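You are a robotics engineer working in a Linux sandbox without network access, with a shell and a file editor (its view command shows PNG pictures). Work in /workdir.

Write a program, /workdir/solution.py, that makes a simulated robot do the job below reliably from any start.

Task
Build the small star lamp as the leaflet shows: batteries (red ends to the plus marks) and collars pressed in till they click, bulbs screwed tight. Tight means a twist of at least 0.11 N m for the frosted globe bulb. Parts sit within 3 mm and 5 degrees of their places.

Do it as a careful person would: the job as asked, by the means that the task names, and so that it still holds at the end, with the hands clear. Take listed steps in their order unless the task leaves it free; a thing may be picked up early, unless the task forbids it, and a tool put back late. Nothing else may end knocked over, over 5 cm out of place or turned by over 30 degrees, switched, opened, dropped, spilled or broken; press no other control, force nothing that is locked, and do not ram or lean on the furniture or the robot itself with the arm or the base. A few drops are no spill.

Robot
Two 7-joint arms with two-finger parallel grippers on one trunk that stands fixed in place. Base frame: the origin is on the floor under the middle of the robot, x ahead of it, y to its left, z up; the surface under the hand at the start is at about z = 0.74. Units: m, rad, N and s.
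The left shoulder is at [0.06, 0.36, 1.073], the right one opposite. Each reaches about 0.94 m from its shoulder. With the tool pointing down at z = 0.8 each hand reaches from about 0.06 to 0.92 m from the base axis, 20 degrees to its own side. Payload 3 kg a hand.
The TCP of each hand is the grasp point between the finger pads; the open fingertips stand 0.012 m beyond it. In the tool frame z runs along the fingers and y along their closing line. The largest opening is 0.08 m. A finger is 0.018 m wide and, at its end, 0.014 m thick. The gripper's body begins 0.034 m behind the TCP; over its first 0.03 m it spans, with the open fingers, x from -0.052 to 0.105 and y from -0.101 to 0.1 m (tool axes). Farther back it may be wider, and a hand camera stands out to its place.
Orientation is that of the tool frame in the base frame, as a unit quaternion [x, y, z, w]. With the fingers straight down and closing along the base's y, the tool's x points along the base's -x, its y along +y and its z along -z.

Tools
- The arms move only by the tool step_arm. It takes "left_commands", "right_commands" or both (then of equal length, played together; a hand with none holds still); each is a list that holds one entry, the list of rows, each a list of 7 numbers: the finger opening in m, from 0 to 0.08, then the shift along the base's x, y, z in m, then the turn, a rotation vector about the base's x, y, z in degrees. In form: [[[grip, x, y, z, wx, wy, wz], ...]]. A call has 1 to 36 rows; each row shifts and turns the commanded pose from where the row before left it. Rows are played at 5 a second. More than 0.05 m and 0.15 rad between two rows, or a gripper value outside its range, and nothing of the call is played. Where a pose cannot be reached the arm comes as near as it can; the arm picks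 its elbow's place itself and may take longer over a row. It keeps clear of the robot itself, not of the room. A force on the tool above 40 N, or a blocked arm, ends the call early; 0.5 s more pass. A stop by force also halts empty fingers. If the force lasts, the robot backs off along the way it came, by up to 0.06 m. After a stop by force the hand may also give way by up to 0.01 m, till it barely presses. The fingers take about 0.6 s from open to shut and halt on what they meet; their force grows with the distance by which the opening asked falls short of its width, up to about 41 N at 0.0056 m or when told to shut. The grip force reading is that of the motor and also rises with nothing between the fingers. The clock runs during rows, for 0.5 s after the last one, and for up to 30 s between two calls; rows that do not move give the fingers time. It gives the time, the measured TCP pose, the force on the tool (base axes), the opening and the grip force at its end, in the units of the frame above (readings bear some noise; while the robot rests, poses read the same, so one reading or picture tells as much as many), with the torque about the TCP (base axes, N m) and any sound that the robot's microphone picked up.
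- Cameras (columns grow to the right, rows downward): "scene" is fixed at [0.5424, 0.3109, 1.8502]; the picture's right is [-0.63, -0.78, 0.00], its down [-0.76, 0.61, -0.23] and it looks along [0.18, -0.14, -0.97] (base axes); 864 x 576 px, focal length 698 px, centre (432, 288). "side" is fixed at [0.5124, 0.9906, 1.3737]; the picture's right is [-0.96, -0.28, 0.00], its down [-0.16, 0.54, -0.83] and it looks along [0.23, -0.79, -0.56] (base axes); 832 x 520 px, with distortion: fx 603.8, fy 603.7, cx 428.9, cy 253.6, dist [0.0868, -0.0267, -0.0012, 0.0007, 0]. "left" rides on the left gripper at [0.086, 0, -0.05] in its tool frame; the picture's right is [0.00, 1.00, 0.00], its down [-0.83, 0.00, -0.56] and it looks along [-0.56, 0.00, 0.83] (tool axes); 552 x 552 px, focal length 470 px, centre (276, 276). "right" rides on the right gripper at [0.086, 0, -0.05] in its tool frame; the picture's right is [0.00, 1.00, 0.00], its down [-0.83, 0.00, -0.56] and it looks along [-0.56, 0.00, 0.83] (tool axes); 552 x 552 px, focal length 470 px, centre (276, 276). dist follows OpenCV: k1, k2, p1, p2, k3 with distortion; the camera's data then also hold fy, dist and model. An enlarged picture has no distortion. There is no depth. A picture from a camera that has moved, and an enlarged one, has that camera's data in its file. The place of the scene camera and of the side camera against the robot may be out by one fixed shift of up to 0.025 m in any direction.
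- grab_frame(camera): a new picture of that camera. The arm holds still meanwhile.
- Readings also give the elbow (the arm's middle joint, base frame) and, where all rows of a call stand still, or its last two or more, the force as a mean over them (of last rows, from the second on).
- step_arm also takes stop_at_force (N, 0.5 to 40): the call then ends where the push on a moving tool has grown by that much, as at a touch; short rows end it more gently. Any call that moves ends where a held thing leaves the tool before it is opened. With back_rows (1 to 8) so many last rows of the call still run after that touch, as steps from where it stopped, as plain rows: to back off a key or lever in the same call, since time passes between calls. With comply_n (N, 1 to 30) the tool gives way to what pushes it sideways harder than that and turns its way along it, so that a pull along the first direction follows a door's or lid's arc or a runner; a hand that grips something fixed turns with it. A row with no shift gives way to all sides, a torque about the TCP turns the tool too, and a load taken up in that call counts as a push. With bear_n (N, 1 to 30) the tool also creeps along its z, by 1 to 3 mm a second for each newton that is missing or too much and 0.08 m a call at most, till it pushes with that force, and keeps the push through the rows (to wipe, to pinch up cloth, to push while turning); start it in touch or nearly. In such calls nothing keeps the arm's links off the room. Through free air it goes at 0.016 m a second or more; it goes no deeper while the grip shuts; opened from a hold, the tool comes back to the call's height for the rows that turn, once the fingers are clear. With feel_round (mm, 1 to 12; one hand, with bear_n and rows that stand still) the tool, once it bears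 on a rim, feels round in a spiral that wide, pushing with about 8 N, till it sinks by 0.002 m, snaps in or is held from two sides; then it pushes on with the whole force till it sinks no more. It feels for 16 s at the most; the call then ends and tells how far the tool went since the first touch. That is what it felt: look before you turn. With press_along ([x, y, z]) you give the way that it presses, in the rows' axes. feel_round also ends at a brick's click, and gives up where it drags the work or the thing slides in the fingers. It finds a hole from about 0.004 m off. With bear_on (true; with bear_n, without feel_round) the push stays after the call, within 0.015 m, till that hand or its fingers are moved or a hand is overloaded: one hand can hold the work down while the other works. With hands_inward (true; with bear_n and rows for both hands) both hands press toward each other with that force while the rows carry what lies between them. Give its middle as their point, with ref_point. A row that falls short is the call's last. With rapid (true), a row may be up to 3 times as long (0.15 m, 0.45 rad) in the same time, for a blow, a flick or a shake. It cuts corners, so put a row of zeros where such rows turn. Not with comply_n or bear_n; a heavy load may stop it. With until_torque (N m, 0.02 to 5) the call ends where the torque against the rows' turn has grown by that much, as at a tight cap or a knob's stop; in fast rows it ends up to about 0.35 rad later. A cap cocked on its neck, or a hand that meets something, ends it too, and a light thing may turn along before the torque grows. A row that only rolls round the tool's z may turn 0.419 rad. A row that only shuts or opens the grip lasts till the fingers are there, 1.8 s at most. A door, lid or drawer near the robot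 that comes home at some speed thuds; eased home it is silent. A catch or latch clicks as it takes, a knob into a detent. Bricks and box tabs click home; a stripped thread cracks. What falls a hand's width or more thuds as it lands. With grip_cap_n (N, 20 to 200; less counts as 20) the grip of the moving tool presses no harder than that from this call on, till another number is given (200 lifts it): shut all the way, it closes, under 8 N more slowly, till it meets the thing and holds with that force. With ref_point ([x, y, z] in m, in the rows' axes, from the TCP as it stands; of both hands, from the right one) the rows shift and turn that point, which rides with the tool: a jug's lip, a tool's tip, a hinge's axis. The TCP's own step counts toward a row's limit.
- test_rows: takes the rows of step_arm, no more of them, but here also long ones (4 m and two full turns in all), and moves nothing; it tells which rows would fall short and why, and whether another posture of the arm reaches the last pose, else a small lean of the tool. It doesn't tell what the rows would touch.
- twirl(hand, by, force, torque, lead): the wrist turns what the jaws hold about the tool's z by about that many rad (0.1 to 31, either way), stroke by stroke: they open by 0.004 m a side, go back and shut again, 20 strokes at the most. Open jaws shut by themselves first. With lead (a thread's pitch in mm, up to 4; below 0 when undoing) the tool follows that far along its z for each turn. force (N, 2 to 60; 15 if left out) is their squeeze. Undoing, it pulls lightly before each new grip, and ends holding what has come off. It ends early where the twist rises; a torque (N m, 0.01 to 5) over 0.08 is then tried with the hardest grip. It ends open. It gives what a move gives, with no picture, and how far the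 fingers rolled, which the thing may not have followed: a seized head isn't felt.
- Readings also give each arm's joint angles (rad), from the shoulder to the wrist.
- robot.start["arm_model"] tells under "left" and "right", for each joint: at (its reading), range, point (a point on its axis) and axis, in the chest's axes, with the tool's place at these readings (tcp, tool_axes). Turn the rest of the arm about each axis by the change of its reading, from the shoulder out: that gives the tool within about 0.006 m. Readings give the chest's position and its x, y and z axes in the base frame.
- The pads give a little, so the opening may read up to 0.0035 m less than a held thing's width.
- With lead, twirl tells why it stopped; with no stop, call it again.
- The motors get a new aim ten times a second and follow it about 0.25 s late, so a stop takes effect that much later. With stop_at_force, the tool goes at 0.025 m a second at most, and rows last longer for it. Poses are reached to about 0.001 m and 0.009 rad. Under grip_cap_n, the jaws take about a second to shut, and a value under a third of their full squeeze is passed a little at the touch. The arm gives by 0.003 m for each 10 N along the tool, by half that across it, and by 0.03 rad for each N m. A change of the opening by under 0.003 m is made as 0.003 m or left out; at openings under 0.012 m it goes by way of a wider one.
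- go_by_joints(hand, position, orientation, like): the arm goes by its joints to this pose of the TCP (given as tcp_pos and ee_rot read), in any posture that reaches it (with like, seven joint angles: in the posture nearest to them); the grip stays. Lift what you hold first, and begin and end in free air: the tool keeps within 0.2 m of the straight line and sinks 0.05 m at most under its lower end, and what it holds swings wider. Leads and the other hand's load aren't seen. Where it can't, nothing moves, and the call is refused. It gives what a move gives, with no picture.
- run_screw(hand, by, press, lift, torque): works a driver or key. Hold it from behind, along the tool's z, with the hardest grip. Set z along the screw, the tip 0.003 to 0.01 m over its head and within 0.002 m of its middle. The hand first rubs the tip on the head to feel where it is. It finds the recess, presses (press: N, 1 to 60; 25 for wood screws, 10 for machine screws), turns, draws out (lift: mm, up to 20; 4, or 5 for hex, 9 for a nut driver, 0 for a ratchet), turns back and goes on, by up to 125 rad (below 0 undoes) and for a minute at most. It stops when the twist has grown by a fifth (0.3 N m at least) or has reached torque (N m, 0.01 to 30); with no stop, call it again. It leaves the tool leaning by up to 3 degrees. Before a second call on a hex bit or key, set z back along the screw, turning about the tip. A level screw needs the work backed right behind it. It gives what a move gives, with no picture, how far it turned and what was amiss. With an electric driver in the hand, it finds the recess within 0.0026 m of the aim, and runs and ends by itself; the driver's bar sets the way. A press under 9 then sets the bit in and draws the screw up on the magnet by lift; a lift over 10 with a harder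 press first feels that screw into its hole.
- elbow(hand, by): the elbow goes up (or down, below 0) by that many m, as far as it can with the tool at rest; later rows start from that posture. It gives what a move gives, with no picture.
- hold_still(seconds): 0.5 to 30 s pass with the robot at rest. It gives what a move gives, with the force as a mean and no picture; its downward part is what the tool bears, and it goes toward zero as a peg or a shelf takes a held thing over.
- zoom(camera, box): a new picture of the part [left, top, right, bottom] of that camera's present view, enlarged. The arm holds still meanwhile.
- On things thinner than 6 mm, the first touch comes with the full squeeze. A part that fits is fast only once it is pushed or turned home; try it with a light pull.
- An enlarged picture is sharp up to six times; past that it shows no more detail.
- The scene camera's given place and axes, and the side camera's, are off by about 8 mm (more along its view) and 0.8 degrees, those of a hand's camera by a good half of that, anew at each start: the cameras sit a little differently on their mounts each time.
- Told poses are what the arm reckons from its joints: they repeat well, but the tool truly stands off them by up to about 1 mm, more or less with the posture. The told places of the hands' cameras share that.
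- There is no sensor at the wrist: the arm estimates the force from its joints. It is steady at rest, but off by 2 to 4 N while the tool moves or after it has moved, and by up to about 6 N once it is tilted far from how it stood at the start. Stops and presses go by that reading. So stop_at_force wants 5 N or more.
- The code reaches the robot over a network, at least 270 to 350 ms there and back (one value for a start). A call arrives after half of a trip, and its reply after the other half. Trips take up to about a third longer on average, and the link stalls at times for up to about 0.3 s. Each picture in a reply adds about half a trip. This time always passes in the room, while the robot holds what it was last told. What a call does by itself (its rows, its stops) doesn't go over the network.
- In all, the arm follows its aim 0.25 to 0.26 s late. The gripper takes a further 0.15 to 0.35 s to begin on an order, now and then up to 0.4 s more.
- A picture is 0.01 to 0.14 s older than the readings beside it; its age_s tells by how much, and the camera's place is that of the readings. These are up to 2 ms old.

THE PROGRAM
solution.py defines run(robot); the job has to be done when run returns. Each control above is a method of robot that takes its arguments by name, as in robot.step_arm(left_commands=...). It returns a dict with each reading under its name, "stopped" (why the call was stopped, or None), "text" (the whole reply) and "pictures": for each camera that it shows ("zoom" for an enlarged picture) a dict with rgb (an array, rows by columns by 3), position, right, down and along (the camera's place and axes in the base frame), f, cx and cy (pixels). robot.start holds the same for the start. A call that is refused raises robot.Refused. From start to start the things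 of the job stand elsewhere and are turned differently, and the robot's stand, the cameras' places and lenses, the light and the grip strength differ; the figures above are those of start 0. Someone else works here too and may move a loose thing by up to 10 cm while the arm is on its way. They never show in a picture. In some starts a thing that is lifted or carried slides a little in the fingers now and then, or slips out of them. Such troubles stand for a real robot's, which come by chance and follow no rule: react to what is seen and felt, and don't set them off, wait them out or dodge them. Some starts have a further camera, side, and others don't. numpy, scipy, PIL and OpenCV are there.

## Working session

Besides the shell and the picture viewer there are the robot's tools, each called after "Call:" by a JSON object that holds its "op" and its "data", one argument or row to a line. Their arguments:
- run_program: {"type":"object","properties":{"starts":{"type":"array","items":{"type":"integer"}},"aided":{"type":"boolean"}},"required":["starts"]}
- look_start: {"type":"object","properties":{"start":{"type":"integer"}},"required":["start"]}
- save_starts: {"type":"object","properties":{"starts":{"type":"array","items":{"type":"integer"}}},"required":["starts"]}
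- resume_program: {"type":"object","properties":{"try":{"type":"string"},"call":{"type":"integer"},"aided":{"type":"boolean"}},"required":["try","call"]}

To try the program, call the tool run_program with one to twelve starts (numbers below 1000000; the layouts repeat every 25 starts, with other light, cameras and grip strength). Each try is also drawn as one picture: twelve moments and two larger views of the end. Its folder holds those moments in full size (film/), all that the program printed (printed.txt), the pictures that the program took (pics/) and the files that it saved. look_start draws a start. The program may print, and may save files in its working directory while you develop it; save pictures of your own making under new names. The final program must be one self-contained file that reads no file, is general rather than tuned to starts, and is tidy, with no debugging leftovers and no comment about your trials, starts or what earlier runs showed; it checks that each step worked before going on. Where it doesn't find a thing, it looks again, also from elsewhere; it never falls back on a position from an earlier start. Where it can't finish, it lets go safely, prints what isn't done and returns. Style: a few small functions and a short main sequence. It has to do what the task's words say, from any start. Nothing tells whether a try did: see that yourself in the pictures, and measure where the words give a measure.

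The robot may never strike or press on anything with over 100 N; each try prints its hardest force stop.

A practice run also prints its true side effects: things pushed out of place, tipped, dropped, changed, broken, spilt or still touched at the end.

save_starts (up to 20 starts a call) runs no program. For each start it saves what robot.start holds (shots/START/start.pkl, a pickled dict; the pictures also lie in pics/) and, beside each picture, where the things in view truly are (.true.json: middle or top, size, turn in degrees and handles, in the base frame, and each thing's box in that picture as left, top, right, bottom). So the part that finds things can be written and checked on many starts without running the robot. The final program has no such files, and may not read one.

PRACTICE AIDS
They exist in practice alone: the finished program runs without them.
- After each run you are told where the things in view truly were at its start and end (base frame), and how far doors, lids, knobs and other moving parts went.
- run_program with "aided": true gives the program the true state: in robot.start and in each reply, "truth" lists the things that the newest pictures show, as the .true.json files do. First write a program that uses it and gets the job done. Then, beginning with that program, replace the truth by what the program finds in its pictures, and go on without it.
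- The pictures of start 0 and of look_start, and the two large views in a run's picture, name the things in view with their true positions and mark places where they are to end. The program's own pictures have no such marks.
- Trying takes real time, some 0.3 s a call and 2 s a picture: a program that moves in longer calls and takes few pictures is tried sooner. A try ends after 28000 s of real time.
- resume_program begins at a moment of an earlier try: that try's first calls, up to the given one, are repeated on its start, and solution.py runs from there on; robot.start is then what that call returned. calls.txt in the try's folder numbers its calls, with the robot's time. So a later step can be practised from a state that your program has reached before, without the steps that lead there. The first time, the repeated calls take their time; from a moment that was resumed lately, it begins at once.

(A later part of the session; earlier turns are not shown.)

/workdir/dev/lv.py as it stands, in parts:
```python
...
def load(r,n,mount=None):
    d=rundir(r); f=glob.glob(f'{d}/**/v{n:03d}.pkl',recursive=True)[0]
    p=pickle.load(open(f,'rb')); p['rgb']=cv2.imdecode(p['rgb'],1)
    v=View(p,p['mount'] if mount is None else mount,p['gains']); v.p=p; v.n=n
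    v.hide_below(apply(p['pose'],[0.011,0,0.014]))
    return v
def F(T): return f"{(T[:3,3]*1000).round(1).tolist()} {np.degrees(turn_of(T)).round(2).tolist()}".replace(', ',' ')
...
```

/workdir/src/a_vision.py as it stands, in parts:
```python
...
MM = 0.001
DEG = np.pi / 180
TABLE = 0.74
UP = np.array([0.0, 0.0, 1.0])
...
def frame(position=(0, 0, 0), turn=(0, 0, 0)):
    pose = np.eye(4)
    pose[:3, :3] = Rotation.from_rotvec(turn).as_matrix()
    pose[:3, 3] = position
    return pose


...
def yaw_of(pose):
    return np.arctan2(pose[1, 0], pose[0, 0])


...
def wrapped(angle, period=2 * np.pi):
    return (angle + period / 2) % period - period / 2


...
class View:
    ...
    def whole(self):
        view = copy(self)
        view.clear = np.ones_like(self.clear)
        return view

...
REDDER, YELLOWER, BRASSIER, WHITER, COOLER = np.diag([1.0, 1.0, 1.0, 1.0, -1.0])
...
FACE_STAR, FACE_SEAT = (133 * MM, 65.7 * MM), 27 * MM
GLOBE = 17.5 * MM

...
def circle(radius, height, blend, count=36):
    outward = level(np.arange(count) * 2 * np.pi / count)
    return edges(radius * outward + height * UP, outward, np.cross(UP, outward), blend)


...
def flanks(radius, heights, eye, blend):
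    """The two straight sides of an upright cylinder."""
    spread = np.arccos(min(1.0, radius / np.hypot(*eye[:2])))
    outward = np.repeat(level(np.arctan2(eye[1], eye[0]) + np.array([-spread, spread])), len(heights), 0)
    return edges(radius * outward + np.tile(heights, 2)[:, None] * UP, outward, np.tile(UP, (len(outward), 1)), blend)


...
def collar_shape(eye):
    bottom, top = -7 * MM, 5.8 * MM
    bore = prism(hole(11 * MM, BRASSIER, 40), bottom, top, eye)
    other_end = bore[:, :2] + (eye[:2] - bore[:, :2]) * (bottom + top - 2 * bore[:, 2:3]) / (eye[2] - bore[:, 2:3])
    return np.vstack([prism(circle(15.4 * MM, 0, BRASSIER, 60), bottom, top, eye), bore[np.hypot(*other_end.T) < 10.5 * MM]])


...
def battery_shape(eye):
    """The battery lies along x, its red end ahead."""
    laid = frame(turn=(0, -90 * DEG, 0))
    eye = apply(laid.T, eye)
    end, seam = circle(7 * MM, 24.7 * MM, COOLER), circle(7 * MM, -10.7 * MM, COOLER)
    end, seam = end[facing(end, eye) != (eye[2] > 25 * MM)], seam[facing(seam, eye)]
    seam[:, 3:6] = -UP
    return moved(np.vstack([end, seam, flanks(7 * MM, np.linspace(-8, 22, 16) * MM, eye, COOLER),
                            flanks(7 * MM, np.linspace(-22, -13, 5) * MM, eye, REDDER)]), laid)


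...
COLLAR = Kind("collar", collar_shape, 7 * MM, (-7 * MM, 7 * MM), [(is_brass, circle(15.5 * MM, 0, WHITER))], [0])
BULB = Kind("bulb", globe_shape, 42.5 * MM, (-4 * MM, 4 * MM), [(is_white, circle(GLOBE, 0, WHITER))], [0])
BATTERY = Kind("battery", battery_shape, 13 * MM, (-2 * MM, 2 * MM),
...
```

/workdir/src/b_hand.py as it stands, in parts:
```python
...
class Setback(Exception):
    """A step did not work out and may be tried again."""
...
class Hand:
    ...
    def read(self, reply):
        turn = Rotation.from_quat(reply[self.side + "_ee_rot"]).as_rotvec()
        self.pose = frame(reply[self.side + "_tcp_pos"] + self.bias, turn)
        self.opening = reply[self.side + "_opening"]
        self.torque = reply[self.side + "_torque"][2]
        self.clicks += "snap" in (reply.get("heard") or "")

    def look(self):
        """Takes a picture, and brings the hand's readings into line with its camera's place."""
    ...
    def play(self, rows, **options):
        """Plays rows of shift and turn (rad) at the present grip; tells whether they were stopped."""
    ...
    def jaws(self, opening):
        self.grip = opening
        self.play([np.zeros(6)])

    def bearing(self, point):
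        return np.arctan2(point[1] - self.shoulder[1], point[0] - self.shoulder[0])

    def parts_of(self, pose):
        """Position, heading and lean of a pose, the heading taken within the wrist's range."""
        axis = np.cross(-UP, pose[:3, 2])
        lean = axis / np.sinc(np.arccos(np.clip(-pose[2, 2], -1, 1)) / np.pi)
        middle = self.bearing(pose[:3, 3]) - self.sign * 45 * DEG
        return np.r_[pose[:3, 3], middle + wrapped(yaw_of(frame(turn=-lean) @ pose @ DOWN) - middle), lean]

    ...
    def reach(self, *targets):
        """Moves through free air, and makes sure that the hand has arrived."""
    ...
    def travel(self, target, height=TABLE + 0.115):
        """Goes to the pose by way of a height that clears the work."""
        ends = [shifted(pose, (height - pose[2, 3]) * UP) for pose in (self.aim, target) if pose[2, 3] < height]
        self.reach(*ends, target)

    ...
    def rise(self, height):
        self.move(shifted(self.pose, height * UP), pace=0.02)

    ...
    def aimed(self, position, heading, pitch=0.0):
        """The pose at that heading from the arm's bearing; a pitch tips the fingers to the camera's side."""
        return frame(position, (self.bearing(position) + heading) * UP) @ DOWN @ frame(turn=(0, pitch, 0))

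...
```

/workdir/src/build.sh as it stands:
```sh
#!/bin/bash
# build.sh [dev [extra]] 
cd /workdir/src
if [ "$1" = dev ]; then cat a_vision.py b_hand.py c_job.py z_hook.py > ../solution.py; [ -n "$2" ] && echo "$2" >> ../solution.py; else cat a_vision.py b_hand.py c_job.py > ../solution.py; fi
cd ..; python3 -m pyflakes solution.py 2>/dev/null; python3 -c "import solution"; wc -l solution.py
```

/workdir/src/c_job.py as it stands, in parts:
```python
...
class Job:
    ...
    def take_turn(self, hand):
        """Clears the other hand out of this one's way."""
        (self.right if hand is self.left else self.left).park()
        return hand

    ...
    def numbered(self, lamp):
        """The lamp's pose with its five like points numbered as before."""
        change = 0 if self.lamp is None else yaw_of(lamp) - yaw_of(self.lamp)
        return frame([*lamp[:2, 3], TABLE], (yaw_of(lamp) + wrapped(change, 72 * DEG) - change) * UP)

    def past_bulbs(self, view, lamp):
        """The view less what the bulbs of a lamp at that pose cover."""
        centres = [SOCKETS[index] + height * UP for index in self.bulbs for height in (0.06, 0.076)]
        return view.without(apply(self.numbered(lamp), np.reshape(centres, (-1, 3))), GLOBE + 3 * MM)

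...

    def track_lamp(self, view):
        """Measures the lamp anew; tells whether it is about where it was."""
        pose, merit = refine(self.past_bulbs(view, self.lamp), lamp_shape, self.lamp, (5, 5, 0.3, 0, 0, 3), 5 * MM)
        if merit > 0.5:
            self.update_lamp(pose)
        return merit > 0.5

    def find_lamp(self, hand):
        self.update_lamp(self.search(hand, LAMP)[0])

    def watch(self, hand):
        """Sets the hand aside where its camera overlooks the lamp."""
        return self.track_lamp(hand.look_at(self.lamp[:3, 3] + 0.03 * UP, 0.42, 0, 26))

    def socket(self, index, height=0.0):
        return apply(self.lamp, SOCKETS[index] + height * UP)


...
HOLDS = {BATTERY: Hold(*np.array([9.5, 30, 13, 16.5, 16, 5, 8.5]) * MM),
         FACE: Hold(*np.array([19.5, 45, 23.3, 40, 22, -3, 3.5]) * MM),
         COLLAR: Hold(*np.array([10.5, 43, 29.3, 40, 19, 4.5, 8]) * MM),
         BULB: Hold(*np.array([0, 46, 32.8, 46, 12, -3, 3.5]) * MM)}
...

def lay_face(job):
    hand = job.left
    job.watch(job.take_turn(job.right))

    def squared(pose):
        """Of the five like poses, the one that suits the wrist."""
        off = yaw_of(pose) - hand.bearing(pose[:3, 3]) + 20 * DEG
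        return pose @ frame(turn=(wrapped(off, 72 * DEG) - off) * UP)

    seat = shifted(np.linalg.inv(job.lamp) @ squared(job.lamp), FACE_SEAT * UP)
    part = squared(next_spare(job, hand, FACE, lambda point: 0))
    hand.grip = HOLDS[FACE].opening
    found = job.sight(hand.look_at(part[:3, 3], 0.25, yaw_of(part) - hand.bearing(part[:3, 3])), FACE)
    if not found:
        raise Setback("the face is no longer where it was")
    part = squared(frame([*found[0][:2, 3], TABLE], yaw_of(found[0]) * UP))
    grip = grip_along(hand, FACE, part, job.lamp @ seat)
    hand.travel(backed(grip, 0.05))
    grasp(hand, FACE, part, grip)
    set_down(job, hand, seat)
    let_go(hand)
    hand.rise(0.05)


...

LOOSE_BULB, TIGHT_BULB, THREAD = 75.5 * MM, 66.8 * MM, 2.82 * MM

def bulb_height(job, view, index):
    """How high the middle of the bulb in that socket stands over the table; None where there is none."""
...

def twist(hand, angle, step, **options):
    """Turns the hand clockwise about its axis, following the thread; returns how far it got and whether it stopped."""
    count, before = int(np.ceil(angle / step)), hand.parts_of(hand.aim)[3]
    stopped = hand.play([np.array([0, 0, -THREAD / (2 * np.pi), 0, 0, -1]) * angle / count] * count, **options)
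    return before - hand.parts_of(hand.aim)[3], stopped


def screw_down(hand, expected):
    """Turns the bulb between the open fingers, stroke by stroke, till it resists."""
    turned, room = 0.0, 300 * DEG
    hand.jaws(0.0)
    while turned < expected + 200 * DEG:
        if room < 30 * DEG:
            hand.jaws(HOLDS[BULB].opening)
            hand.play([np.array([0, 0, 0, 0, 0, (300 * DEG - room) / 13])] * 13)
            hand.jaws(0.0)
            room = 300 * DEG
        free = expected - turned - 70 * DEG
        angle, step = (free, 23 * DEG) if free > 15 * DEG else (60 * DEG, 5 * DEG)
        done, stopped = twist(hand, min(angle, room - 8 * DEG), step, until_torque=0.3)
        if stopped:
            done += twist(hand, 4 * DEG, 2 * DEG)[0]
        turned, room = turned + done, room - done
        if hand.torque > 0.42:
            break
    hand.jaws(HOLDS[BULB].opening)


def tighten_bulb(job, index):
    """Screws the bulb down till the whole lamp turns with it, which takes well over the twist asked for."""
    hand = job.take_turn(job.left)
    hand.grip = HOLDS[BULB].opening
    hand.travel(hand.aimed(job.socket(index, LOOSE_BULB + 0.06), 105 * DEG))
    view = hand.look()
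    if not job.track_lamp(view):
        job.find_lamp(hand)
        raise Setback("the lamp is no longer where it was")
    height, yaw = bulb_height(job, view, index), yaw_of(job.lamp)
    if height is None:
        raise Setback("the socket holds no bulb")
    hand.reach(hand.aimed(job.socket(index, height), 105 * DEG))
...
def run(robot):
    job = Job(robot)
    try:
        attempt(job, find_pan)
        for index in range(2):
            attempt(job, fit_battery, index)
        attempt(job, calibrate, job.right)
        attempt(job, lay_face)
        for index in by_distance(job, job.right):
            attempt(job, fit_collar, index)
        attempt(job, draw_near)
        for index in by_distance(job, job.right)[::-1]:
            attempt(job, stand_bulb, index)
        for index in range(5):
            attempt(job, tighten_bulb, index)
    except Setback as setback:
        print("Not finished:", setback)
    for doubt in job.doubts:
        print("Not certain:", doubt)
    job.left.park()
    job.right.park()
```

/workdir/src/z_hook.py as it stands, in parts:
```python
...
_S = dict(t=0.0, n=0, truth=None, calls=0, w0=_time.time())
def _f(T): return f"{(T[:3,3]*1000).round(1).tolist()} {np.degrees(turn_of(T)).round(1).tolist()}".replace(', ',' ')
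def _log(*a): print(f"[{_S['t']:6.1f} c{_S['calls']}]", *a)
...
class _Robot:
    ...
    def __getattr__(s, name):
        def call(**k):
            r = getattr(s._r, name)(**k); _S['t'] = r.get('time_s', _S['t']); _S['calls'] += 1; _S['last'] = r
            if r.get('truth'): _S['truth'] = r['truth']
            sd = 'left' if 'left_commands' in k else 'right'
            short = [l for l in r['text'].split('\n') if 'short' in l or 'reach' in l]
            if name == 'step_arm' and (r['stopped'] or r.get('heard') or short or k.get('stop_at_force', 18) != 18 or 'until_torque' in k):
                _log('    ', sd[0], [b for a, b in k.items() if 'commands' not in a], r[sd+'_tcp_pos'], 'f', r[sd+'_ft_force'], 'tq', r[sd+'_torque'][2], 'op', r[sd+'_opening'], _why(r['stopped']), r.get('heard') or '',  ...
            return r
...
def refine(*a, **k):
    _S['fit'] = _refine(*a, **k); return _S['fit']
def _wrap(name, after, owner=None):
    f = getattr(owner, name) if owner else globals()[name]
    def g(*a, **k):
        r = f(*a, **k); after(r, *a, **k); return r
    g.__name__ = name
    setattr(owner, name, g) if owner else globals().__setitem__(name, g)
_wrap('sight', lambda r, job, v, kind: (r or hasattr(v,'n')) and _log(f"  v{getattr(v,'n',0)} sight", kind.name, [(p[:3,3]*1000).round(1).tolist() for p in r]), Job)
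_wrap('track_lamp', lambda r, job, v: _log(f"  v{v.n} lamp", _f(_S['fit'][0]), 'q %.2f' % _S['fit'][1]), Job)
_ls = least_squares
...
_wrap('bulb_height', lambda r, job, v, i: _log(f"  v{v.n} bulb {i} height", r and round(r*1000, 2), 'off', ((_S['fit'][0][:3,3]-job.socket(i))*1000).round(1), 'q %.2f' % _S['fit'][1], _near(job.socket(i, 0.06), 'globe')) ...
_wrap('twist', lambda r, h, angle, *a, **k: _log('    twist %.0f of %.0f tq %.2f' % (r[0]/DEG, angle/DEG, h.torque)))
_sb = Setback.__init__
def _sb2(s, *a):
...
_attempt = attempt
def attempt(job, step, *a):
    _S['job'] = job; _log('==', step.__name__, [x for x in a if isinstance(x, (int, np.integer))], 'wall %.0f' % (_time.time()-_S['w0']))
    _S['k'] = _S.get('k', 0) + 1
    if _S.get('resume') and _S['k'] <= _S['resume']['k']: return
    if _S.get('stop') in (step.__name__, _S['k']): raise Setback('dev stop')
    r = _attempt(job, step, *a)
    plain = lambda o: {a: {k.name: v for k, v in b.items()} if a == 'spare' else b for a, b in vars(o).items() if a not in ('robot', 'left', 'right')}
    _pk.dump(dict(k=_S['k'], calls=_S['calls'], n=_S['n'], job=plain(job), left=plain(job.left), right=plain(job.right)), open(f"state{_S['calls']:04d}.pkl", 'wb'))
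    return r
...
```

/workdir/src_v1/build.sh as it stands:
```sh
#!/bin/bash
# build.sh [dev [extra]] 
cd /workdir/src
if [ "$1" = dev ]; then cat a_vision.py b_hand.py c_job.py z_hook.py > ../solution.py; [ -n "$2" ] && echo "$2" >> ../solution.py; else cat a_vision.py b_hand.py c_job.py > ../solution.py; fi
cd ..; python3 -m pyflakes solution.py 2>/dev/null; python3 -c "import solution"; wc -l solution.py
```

```bash
cd /workdir; python3 - <<'E'
p='src/a_vision.py'; s=open(p).read()
s=s.replace("GLOBE = 17.5 * MM","GLOBE = 17.75 * MM").replace("circle(15.4 * MM, 0, BRASSIER, 60)","circle(15.55 * MM, 0, BRASSIER, 60)")
s=s.replace("flanks(7 * MM, np.linspace(-8","flanks(7.1 * MM, np.linspace(-8").replace("flanks(7 * MM, np.linspace(-22","flanks(7.1 * MM, np.linspace(-22")
open(p,'w').write(s)
p='src/c_job.py'; s=open(p).read()
a=s.index('def twist('); b=s.index('def attempt(')
s=s[:a]+'''def twist(hand, angle, step, **options):
    """Turns the hand clockwise about its axis, following the thread; tells whether it was stopped."""
    count = int(np.ceil(angle / step))
    return hand.play([np.array([0, 0, -THREAD / (2 * np.pi), 0, 0, -1]) * angle / count] * count, **options)


def make_room(hand, angle):
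    """Takes a fresh grip on the bulb unless the wrist can still turn by that angle."""
    turned = hand.bearing(hand.aim[:3, 3]) + WOUND_UP - hand.parts_of(hand.aim)[3]
    if turned + angle > STROKE + 5 * DEG:
        hand.jaws(HOLDS[BULB].opening)
        hand.play([np.r_[np.zeros(5), turned / 13]] * 13)
    if hand.grip:
        hand.jaws(0.0)


def spin_down(hand, angle):
    """Spins the bulb down the free part of its thread, stroke by stroke."""
    while angle > 0:
        stroke = min(angle, STROKE)
        make_room(hand, stroke)
        if twist(hand, stroke, 23 * DEG, until_torque=0.3):
            return
        angle -= stroke


def snug_up(job, hand):
    """Twists on in small steps till the bulb drags the whole lamp round, which takes about 0.35 N m."""
    def lamp_yaw():
        pose, merit = refine(job.past_bulbs(job.right.look(), job.lamp), lamp_shape, job.lamp, (15, 15, 0.3, 0, 0, 8), 14 * MM)
        return yaw_of(job.numbered(pose)) - yaw_of(job.lamp), merit

    make_room(hand, 60 * DEG)
    before = lamp_yaw()
    for _ in range(20):
        make_room(hand, 8 * DEG)
        twist(hand, 8 * DEG, 4 * DEG)
        yaw, merit = lamp_yaw()
        if wrapped(before[0] - yaw) > 2 * DEG or merit < 0.6 * before[1] or hand.torque > 0.5:
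            return


def look_at_bulb(job, hand, index):
    """Measures the lamp from over the socket, and how high the bulb stands in it."""
    for _ in range(3):
        hand.travel(hand.aimed(job.socket(index, LOOSE_BULB + 0.06), WOUND_UP))
        view = hand.look()
        if job.track_lamp(view):
            return bulb_height(job, view, index)
        job.find_lamp(hand)
    raise Setback("the lamp can't be made out")


def tighten_bulb(job, index):
    hand = job.left
    hand.grip = HOLDS[BULB].opening
    height = look_at_bulb(job, hand, index)
    if height is None:
        raise Setback("the socket holds no bulb")
    yaw = yaw_of(job.lamp)
    hand.reach(hand.aimed(job.socket(index, min(height, LOOSE_BULB)), WOUND_UP))
    drop = LOOSE_BULB - TIGHT_BULB if height > LOOSE_BULB - 1.5 * MM else height - TIGHT_BULB - MM
    spin_down(hand, drop / THREAD * 2 * np.pi - 10 * DEG)
    snug_up(job, hand)
    strained = hand.torque > 0.5
    hand.jaws(HOLDS[BULB].opening)
    hand.rise(0.075)
    view = hand.look()
    if not job.track_lamp(view, 14 * MM):
        job.find_lamp(hand)
    height = bulb_height(job, view, index)
    if not (strained or wrapped(yaw - yaw_of(job.lamp)) > 1.5 * DEG) or height is None or height > TIGHT_BULB + 2 * MM:
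        raise Setback("the bulb is not tight yet")


'''+s[b:]
s=s.replace("LOOSE_BULB, TIGHT_BULB, THREAD = 75.5 * MM, 66.8 * MM, 2.82 * MM","LOOSE_BULB, TIGHT_BULB, THREAD = 75.5 * MM, 67.04 * MM, 2.82 * MM\nWOUND_UP, STROKE = 105 * DEG, 295 * DEG")
s=s.replace('''    def track_lamp(self, view):''','''    def track_lamp(self, view, doubt=5 * MM):''').replace("self.lamp, (5, 5, 0.3, 0, 0, 3), 5 * MM)","self.lamp, (10, 10, 0.3, 0, 0, 5), doubt)")
s=s.replace('''        for index in range(5):
            attempt(job, tighten_bulb, index)''','''        attempt(job, stand_by)
        for index in range(5):
            attempt(job, tighten_bulb, index)''')
s=s.replace('''def lay_face(job):
    hand = job.left
    job.watch(job.take_turn(job.right))
''','''def stand_by(job):
    job.watch(job.take_turn(job.right))


def lay_face(job):
    hand = job.left
    stand_by(job)
''')
open(p,'w').write(s)
p='src/z_hook.py'; s=open(p).read()
s=s.replace("_log('    twist %.0f of %.0f tq %.2f' % (r[0]/DEG, angle/DEG, h.torque))","_log('    twist %.0f tq %.2f' % (angle/DEG, h.torque), 'before', _f(_S['fit'][0]), 'q %.2f' % _S['fit'][1])")
s=s.replace("lambda r, job, v: _log(f\"  v{v.n} lamp\"","lambda r, job, v, *a: _log(f\"  v{v.n} lamp\"")
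s=s.replace(" or 'until_torque' in k):","):")
s=s.replace("_sb = Setback.__init__","_wrap('snug_up', lambda r, job, h: _log('    snug', _f(_S['fit'][0]), 'q %.2f' % _S['fit'][1]))\n_sb = Setback.__init__")
open(p,'w').write(s)
E
cd dev; python3 - <<'E'
from lv import *
K={k.name:k for k in HOLDS}
for r in ('023_start2','023_start3'):
  out=[]
  for n in range(1,72):
    v=load('/workdir/runs/'+r,n)
    if v.p['load']:
        kind=K[v.p['load'][0]]; T=v.p['pose']@v.p['load'][1]
        p,q=refine(v.whole(),kind.shape,T,(0,2,5,0,0,0),4*MM); d=(np.linalg.inv(T)@p)[:3,3]*1000
        out.append(f"{kind.name[:3]} {d[1]:.1f} {d[2]:.1f} q{q:.2f}")
  print(' | '.join(out))
job=Job.__new__(Job); job.last_seen={}; job.bulbs=set(range(5))
for n in range(74,96):
    v=load('/workdir/runs/024_start3',n); job.lamp=frame((.6625,.144,TABLE),5*DEG*UP)
    p,q=refine(job.past_bulbs(v,job.lamp),lamp_shape,job.lamp,(15,15,.3,0,0,8),14*MM); print(n,(v.camera[:3,3]).round(2),F(p),round(q,2))
E
```

```text
bat 0.2 1.6 q0.59 | bat 0.4 1.7 q0.62 | bat 0.3 1.7 q0.50 | bat 0.3 1.7 q0.60 | fac 0.2 0.5 q0.44 | fac 0.2 0.6 q0.36 | col -0.0 0.6 q0.57 | col -0.1 1.4 q0.60 | col 0.0 0.5 q0.63 | col -0.1 0.5 q0.67 | col -0.2 0.6 q0.57 | col -0.1 0.7 q0.56 | col -0.1 0.4 q0.58 | col -0.0 0.6 q0.74 | col -0.1 0.8 q0.49 | col -0.0 0.8 q0.56 | bul 0.0 1.6 q0.71 | bul -0.0 1.6 q0.61 | bul -0.0 1.3 q0.68 | bul 0.0 1.2 q0.70 | bul 0.1 1.7 q0.66 | bul 0.1 1.7 q0.60 | bul -0.2 1.6 q0.51 | bul -0.1 1.6 q0.61 | bul -0.1 1.3 q0.59 | bul -0.0 0.8 q0.63
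bat -0.3 1.6 q0.54 | bat -0.2 1.6 q0.55 | bat -0.3 1.6 q0.56 | bat -0.3 1.6 q0.65 | fac -0.3 0.7 q0.48 | fac -0.2 0.7 q0.54 | col 0.0 0.7 q0.63 | col 0.0 1.0 q0.67 | col 0.0 0.9 q0.59 | col 0.1 1.0 q0.71 | col 0.1 1.2 q0.64 | col 0.1 1.3 q0.71 | col -0.2 1.6 q0.39 | col 0.0 1.6 q0.51 | col -0.1 0.8 q0.66 | col 0.1 0.9 q0.70 | bul 0.1 2.2 q0.55 | bul 0.1 2.2 q0.51 | bul 0.2 2.7 q0.56 | bul 0.0 2.7 q0.48 | bul 0.1 1.7 q0.59 | bul -0.0 1.6 q0.59 | bul -0.1 1.8 q0.53 | bul 0.1 1.8 q0.59 | bul 0.2 2.3 q0.49 | bul 0.1 2.3 q0.49
74 [ 0.4  -0.08  1.02] [663.6 143.6 738.6] [0.0 0.0 4.61] 1.0
75 [ 0.4  -0.08  1.02] [663.2 144.8 738.5] [0.0 0.0 5.07] 0.94
76 [0.67 0.21 0.86] [662.5 144.0 740.0] [0.0 0.0 5.0] 0.0
77 [ 0.4  -0.08  1.02] [663.0 144.6 738.6] [0.0 0.0 5.06] 0.94
78 [0.69 0.22 0.85] [662.5 144.0 740.0] [0.0 0.0 5.0] 0.0
79 [ 0.4  -0.08  1.02] [663.1 144.6 738.5] [0.0 0.0 5.02] 1.0
80 [0.7  0.23 0.86] [661.4 143.3 740.0] [0.0 0.0 5.33] 0.91
81 [ 0.4  -0.08  1.02] [663.1 144.6 738.5] [0.0 0.0 5.02] 1.0
82 [0.72 0.24 0.85] [661.1 143.4 740.0] [0.0 0.0 5.27] 0.73
83 [ 0.4  -0.08  1.02] [663.0 144.4 738.6] [0.0 0.0 5.03] 0.99
84 [0.74 0.24 0.85] [660.8 143.5 740.5] [0.0 0.0 5.32] 0.75
85 [ 0.4  -0.08  1.02] [663.1 144.4 738.6] [0.0 0.0 5.02] 0.98
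86 [0.75 0.24 0.85] [660.8 143.5 740.6] [0.0 0.0 5.34] 0.91
87 [ 0.4  -0.08  1.02] [663.1 144.5 738.6] [0.0 0.0 5.02] 0.97
88 [0.77 0.23 0.85] [660.6 143.5 740.5] [0.0 0.0 5.3] 0.97
89 [ 0.4  -0.08  1.02] [663.1 144.4 738.6] [0.0 0.0 4.99] 0.96
90 [0.79 0.22 0.85] [660.8 159.9 740.6] [0.0 0.0 -6.82] 0.94
91 [ 0.4  -0.08  1.02] [673.1 159.2 731.3] [0.0 0.0 -6.42] 0.38
92 [0.79 0.22 0.85] [661.8 164.7 740.5] [0.0 0.0 -10.83] 0.97
93 [ 0.4  -0.08  1.02] [669.9 151.0 739.9] [0.0 0.0 -9.45] 0.29
94 [0.79 0.22 0.85] [661.8 165.1 740.5] [0.0 0.0 -11.25] 1.0
95 [ 0.4  -0.08  1.02] [666.4 151.4 740.0] [0.0 0.0 -7.81] 0.26
```

```bash
cd /workdir; sed -i 's/GLOBE = 17.75/GLOBE = 17.5/; s/circle(15.55 \* MM, 0, BRASSIER/circle(15.4 * MM, 0, BRASSIER/; s/flanks(7.1 \* MM/flanks(7 * MM/g; s/globe_shape, 42.5 \* MM/globe_shape, 43.8 * MM/' src/a_vision.py; sed -i 's/= 75.5 \* MM, 67.04 \* MM/= 77 * MM, 68.54 * MM/' src/c_job.py; sed -i 's/height > LOOSE_BULB - 1.5 \* MM/height > LOOSE_BULB - 2 * MM/' src/c_job.py; src/build.sh dev "_S['maxfail']=7"
```

```text
1118 solution.py
```

Call:
{"op": "run_program", "data": {
  "starts": [4,5,6,7,8,9,10,11,12,13,14,15],
  "aided": true
}}

```text
start 4: the program ran to its end; ended at 696 s after 368 calls; force stops 0; side effects: none; picture: runs/025_start4/film.png
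truly, at the start (base frame, m): black star pan middle [0.792, 0.129, 0.762], turned -92.0 degrees; copper star face middle [0.711, 0.479, 0.753], turned -85.0 degrees; blue battery middle [0.617, -0.067, 0.753], turned -87.0 degrees; blue battery middle [0.659, -0.065, 0.753], turned -87.0 degrees; brass collar middle [0.726, -0.063, 0.747], turned -92.0 degrees; brass collar middle [0.724, -0.129, 0.747], turned -58.0 degrees; brass collar middle [0.737, -0.214, 0.747], turned -105.0 degrees; brass collar middle [0.647, -0.148, 0.747], turned -86.0 degrees; brass collar middle [0.668, -0.198, 0.747], turned -82.0 degrees; frosted globe bulb middle [0.881, -0.093, 0.773], turned -89.0 degrees; frosted globe bulb middle [0.882, -0.161, 0.773], turned -89.0 degrees; frosted globe bulb middle [0.883, -0.229, 0.773], turned -89.0 degrees; frosted globe bulb middle [0.817, -0.128, 0.773], turned -89.0 degrees; frosted globe bulb middle [0.818, -0.196, 0.773], turned -89.0 degrees; gingerbread fence middle [0.699, -0.397, 0.77], turned -90.0 degrees; battery rest middle [0.638, -0.065, 0.744], turned -87.0 degrees
truly, at the end (base frame, m): black star pan middle [0.668, 0.142, 0.762], turned -100.0 degrees; copper star face middle [0.667, 0.143, 0.779], turned -100.0 degrees; blue battery middle [0.641, 0.147, 0.756], turned -100.0 degrees; blue battery middle [0.67, 0.142, 0.756], turned -100.0 degrees; brass collar middle [0.589, 0.112, 0.777], turned -89.0 degrees; brass collar middle [0.69, 0.21, 0.777], turned -49.0 degrees; brass collar middle [0.728, 0.132, 0.777], turned -95.0 degrees; brass collar middle [0.666, 0.071, 0.777], turned -56.0 degrees; brass collar middle [0.604, 0.198, 0.777], turned -65.0 degrees; frosted globe bulb middle [0.589, 0.112, 0.797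], turned -83.0 degrees; frosted globe bulb middle [0.604, 0.198, 0.797], turned -73.0 degrees; frosted globe bulb middle [0.666, 0.071, 0.797], turned -79.0 degrees; frosted globe bulb middle [0.69, 0.21, 0.797], turned -78.0 degrees; frosted globe bulb middle [0.728, 0.132, 0.797], turned -79.0 degrees; gingerbread fence middle [0.699, -0.397, 0.77], turned -90.0 degrees; flat-topped fir biscuit middle [0.749, -0.402, 0.785], turned -90.0 degrees
[595.5 191.3 817.8] [0.0 0.0 0.0] q 1.00
[ 572.8 c308]     twist 185 tq 0.02 before [595.5 191.3 817.8] [0.0 0.0 0.0] q 1.00
[ 574.8 c310]     twist 8 tq 0.16 before [657.3 149.5 738.8] [0.0 0.0 0.3] q 0.91
[ 576.8 c312]     twist 8 tq 0.28 before [657.4 149.6 738.7] [0.0 0.0 0.3] q 0.91
[ 576.8 c313]     snug [653.8 144.2 738.7] [0.0 0.0 -5.1] q 0.94
[ 580.7 c316]   v89 lamp [651.8 143.6 739.8] [0.0 0.0 -5.2] q 0.85
[ 580.7 c316]   v89 bulb 2 height 69.15 off [ 0.3  0.8 69.2] q 0.69 truth [0.596, 0.193, 0.797] yaw -68.0 tilt 0
[ 580.7 c316] == tighten_bulb [3] wall 1444
[ 587.2 c318]   v90 lamp [651.9 144.1 740.6] [0.0 0.0 -5.2] q 1.00
[ 587.2 c318]   v90 bulb 3 height 78.07 off [-0.6 -1.2 78.1] q 1.00 truth [0.588, 0.106, 0.806] yaw -78.0 tilt 0
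[ 594.3 c321]     twist 295 tq 0.15 before [587.6 104.9 818.1] [0.0 0.0 0.0] q 1.00
[ 605.4 c325]     twist 295 tq 0.12 before [587.6 104.9 818.1] [0.0 0.0 0.0] q 1.00
[ 616.3 c329]     twist 295 tq 0.07 before [587.6 104.9 818.1] [0.0 0.0 0.0] q 1.00
[ 626.0 c333]     twist 185 tq 0.14 before [587.6 104.9 818.1] [0.0 0.0 0.0] q 1.00
[ 628.0 c335]     twist 8 tq 0.24 before [652.1 143.9 739.9] [0.0 0.0 -5.5] q 0.68
[ 629.9 c337]     twist 8 tq 0.63 before [652.2 143.8 739.9] [0.0 0.0 -5.6] q 0.72
[ 629.9 c338]     snug [655.1 143.2 739.9] [0.0 0.0 -8.3] q 0.72
[ 634.2 c341]   v94 lamp [654.0 143.7 740.0] [0.0 0.0 -8.5] q 1.00
[ 634.2 c341]   v94 bulb 3 height 69.3 off [ 0.4  0.5 69.3] q 0.74 truth [0.588, 0.109, 0.797] yaw -81.0 tilt 0
[ 634.2 c341] == tighten_bulb [4] wall 1588
[ 640.8 c343]   v95 lamp [653.3 143.6 741.7] [0.0 0.0 -8.5] q 0.89
[ 640.8 c343]   v95 bulb 4 height 78.26 off [-0.1 -1.1 78.3] q 1.00 truth [0.666, 0.071, 0.806] yaw -77.0 tilt 0
[ 647.8 c346]     twist 295 tq 0.06 before [665.4 69.3 818.3] [0.0 0.0 0.0] q 1.00
[ 658.4 c350]     twist 295 tq 0.10 before [665.4 69.3 818.3] [0.0 0.0 0.0] q 1.00
[ 669.6 c354]     twist 295 tq 0.15 before [665.4 69.3 818.3] [0.0 0.0 0.0] q 1.00
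[ 681.1 c358]     twist 185 tq 0.20 before [665.4 69.3 818.3] [0.0 0.0 0.0] q 1.00
[ 683.1 c360]     twist 8 tq 0.29 before [655.5 143.7 738.7] [0.0 0.0 -8.6] q 0.89
[ 685.2 c362]     twist 8 tq 0.67 before [655.4 143.8 738.7] [0.0 0.0 -8.6] q 0.89
[ 685.2 c363]     snug [657.1 144.6 738.8] [0.0 0.0 -9.9] q 0.87
[ 689.4 c366]   v99 lamp [655.7 144.4 740.0] [0.0 0.0 -10.2] q 1.00
[ 689.4 c366]   v99 bulb 4 height 69.39 off [ 0.3  0.6 69.4] q 0.68 truth [0.666, 0.071, 0.797] yaw -79.0 tilt 0
[ 695.7 c368] end wall 1741

start 5: the program ran to its end; ended at 668 s after 391 calls; force stops 0; side effects: none; picture: runs/025_start5/film.png
truly, at the start (base frame, m): black star pan middle [0.747, 0.162, 0.762], turned -90.0 degrees; copper star face middle [0.757, 0.477, 0.753], turned -88.0 degrees; blue battery middle [0.617, -0.033, 0.753], turned -94.0 degrees; blue battery middle [0.658, -0.035, 0.753], turned -93.0 degrees; brass collar middle [0.743, -0.028, 0.747], turned -75.0 degrees; brass collar middle [0.708, -0.129, 0.747], turned -86.0 degrees; brass collar middle [0.745, -0.18, 0.747], turned -87.0 degrees; brass collar middle [0.638, -0.122, 0.747], turned -55.0 degrees; brass collar middle [0.733, -0.25, 0.747], turned -59.0 degrees; frosted globe bulb middle [0.875, -0.068, 0.773], turned -72.0 degrees; frosted globe bulb middle [0.895, -0.133, 0.773], turned -72.0 degrees; frosted globe bulb middle [0.916, -0.198, 0.773], turned -72.0 degrees; frosted globe bulb middle [0.824, -0.12, 0.773], turned -72.0 degrees; frosted globe bulb middle [0.845, -0.185, 0.773], turned -72.0 degrees; gingerbread fence middle [0.699, -0.397, 0.77], turned -90.0 degrees; flat-topped fir biscuit middle [0.749, -0.402, 0.785], turned -90.0 degrees
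truly, at the end (base frame, m): black star pan middle [0.671, 0.142, 0.762], turned -102.0 degrees; copper star face middle [0.659, 0.133, 0.78], turned -173.0 degrees; blue battery middle [0.644, 0.147, 0.756], turned -102.0 degrees; blue battery middle [0.672, 0.142, 0.756], turned -102.0 degrees; brass collar middle [0.591, 0.114, 0.777], turned -74.0 degrees; brass collar middle [0.608, 0.199, 0.777], turned -75.0 degrees; brass collar middle [0.731, 0.13, 0.777], turned -81.0 degrees; brass collar middle [0.666, 0.071, 0.777], turned -53.0 degrees; brass collar middle [0.695, 0.209, 0.777], turned -40.0 degrees; frosted globe bulb middle [0.666, 0.071, 0.797], turned -74.0 degrees; frosted globe bulb middle [0.608, 0.199, 0.797], turned -59.0 degrees; frosted globe bulb middle [0.591, 0.114, 0.797], turned -60.0 degrees; frosted globe bulb middle [0.731, 0.13, 0.797], turned -69.0 degrees; frosted globe bulb middle [0.695, 0.209, 0.797], turned -58.0 degrees; gingerbread fence middle [0.699, -0.397, 0.77], turned -90.0 degrees; flat-topped fir biscuit middle [0.749, -0.402, 0.785], turned -90.0 degrees
817.2] [0.0 0.0 0.0] q 1.00
[ 547.7 c331]     twist 185 tq 0.07 before [599.7 195.1 817.2] [0.0 0.0 0.0] q 1.00
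[ 549.4 c333]     twist 8 tq 0.14 before [660.5 153.2 737.3] [0.0 0.0 -0.5] q 0.90
[ 551.1 c335]     twist 8 tq 0.32 before [660.5 153.1 737.4] [0.0 0.0 -0.5] q 0.90
[ 551.1 c336]     snug [655.5 146.4 738.0] [0.0 0.0 -6.2] q 0.93
[ 554.6 c339]   v100 lamp [653.7 144.8 740.1] [0.0 0.0 -6.3] q 0.84
[ 554.6 c339]   v100 bulb 2 height 69.4 off [ 0.2  0.9 69.4] q 0.72 truth [0.599, 0.195, 0.797] yaw -53.0 tilt 0
[ 554.6 c339] == tighten_bulb [3] wall 1527
[ 560.9 c341]   v101 lamp [654.1 145.3 740.2] [0.0 0.0 -6.3] q 1.00
[ 560.9 c341]   v101 bulb 3 height 77.15 off [-0.2 -0.5 77.2] q 1.00 truth [0.589, 0.108, 0.806] yaw -54.0 tilt 0
[ 568.8 c344]     twist 295 tq 0.07 before [589.4 108.1 817.2] [0.0 0.0 0.0] q 1.00
[ 580.5 c348]     twist 295 tq 0.02 before [589.4 108.1 817.2] [0.0 0.0 0.0] q 1.00
[ 592.3 c352]     twist 295 tq 0.00 before [589.4 108.1 817.2] [0.0 0.0 0.0] q 1.00
[ 602.0 c356]     twist 185 tq 0.09 before [589.4 108.1 817.2] [0.0 0.0 0.0] q 1.00
[ 603.8 c358]     twist 8 tq 0.33 before [655.5 147.0 738.3] [0.0 0.0 -6.2] q 0.69
[ 605.5 c360]     twist 8 tq 0.77 before [655.4 146.9 738.5] [0.0 0.0 -6.2] q 0.72
[ 605.5 c361]     snug [657.5 146.1 738.2] [0.0 0.0 -8.7] q 0.71
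[ 609.2 c364]   v105 lamp [655.7 144.9 740.1] [0.0 0.0 -8.9] q 1.00
[ 609.2 c364]   v105 bulb 3 height 68.77 off [ 0.2  0.2 68.8] q 0.82 truth [0.59, 0.111, 0.797] yaw -57.0 tilt 0
[ 609.2 c364] == tighten_bulb [4] wall 1680
[ 615.5 c366]   v106 lamp [655.8 144.5 741.7] [0.0 0.0 -9.0] q 0.95
[ 615.5 c366]   v106 bulb 4 height 77.45 off [ 0.1 -0.1 77.5] q 1.00 truth [0.667, 0.071, 0.806] yaw -71.0 tilt 0
[ 623.3 c369]     twist 295 tq -0.09 before [667.5 71.1 817.5] [0.0 0.0 0.0] q 1.00
[ 633.9 c373]     twist 295 tq 0.08 before [667.5 71.1 817.5] [0.0 0.0 0.0] q 1.00
[ 644.6 c377]     twist 295 tq 0.05 before [667.5 71.1 817.5] [0.0 0.0 0.0] q 1.00
[ 654.2 c381]     twist 185 tq 0.05 before [667.5 71.1 817.5] [0.0 0.0 0.0] q 1.00
[ 655.9 c383]     twist 8 tq 0.25 before [658.0 145.4 737.6] [0.0 0.0 -9.1] q 0.88
[ 657.6 c385]     twist 8 tq 0.72 before [658.0 145.5 737.7] [0.0 0.0 -9.1] q 0.88
[ 657.6 c386]     snug [660.2 146.5 738.0] [0.0 0.0 -11.4] q 0.79
[ 661.6 c389]   v110 lamp [658.4 145.3 741.0] [0.0 0.0 -11.7] q 1.00
[ 661.6 c389]   v110 bulb 4 height 69.49 off [ 0.2  0.4 69.5] q 0.74 truth [0.666, 0.071, 0.797] yaw -74.0 tilt 0
[ 667.6 c391] end wall 1823

start 6: the program ran to its end; ended at 652 s after 362 calls; force stops 0; side effects: none; picture: runs/025_start6/film.png
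truly, at the start (base frame, m): black star pan middle [0.787, 0.156, 0.762], turned -94.0 degrees; copper star face middle [0.764, 0.488, 0.753], turned -92.0 degrees; blue battery middle [0.593, -0.066, 0.753], turned -72.0 degrees; blue battery middle [0.632, -0.053, 0.753], turned -72.0 degrees; brass collar middle [0.689, -0.078, 0.747], turned -59.0 degrees; brass collar middle [0.733, -0.143, 0.747], turned -96.0 degrees; brass collar middle [0.713, -0.236, 0.747], turned -69.0 degrees; brass collar middle [0.633, -0.155, 0.747], turned -93.0 degrees; brass collar middle [0.637, -0.21, 0.747], turned -67.0 degrees; frosted globe bulb middle [0.87, -0.034, 0.773], turned -83.0 degrees; frosted globe bulb middle [0.878, -0.101, 0.773], turned -83.0 degrees; frosted globe bulb middle [0.887, -0.169, 0.773], turned -83.0 degrees; frosted globe bulb middle [0.811, -0.076, 0.773], turned -83.0 degrees; frosted globe bulb middle [0.819, -0.143, 0.773], turned -83.0 degrees; battery rest middle [0.612, -0.059, 0.744], turned -72.0 degrees; gingerbread fence middle [0.699, -0.397, 0.77], turned -90.0 degrees
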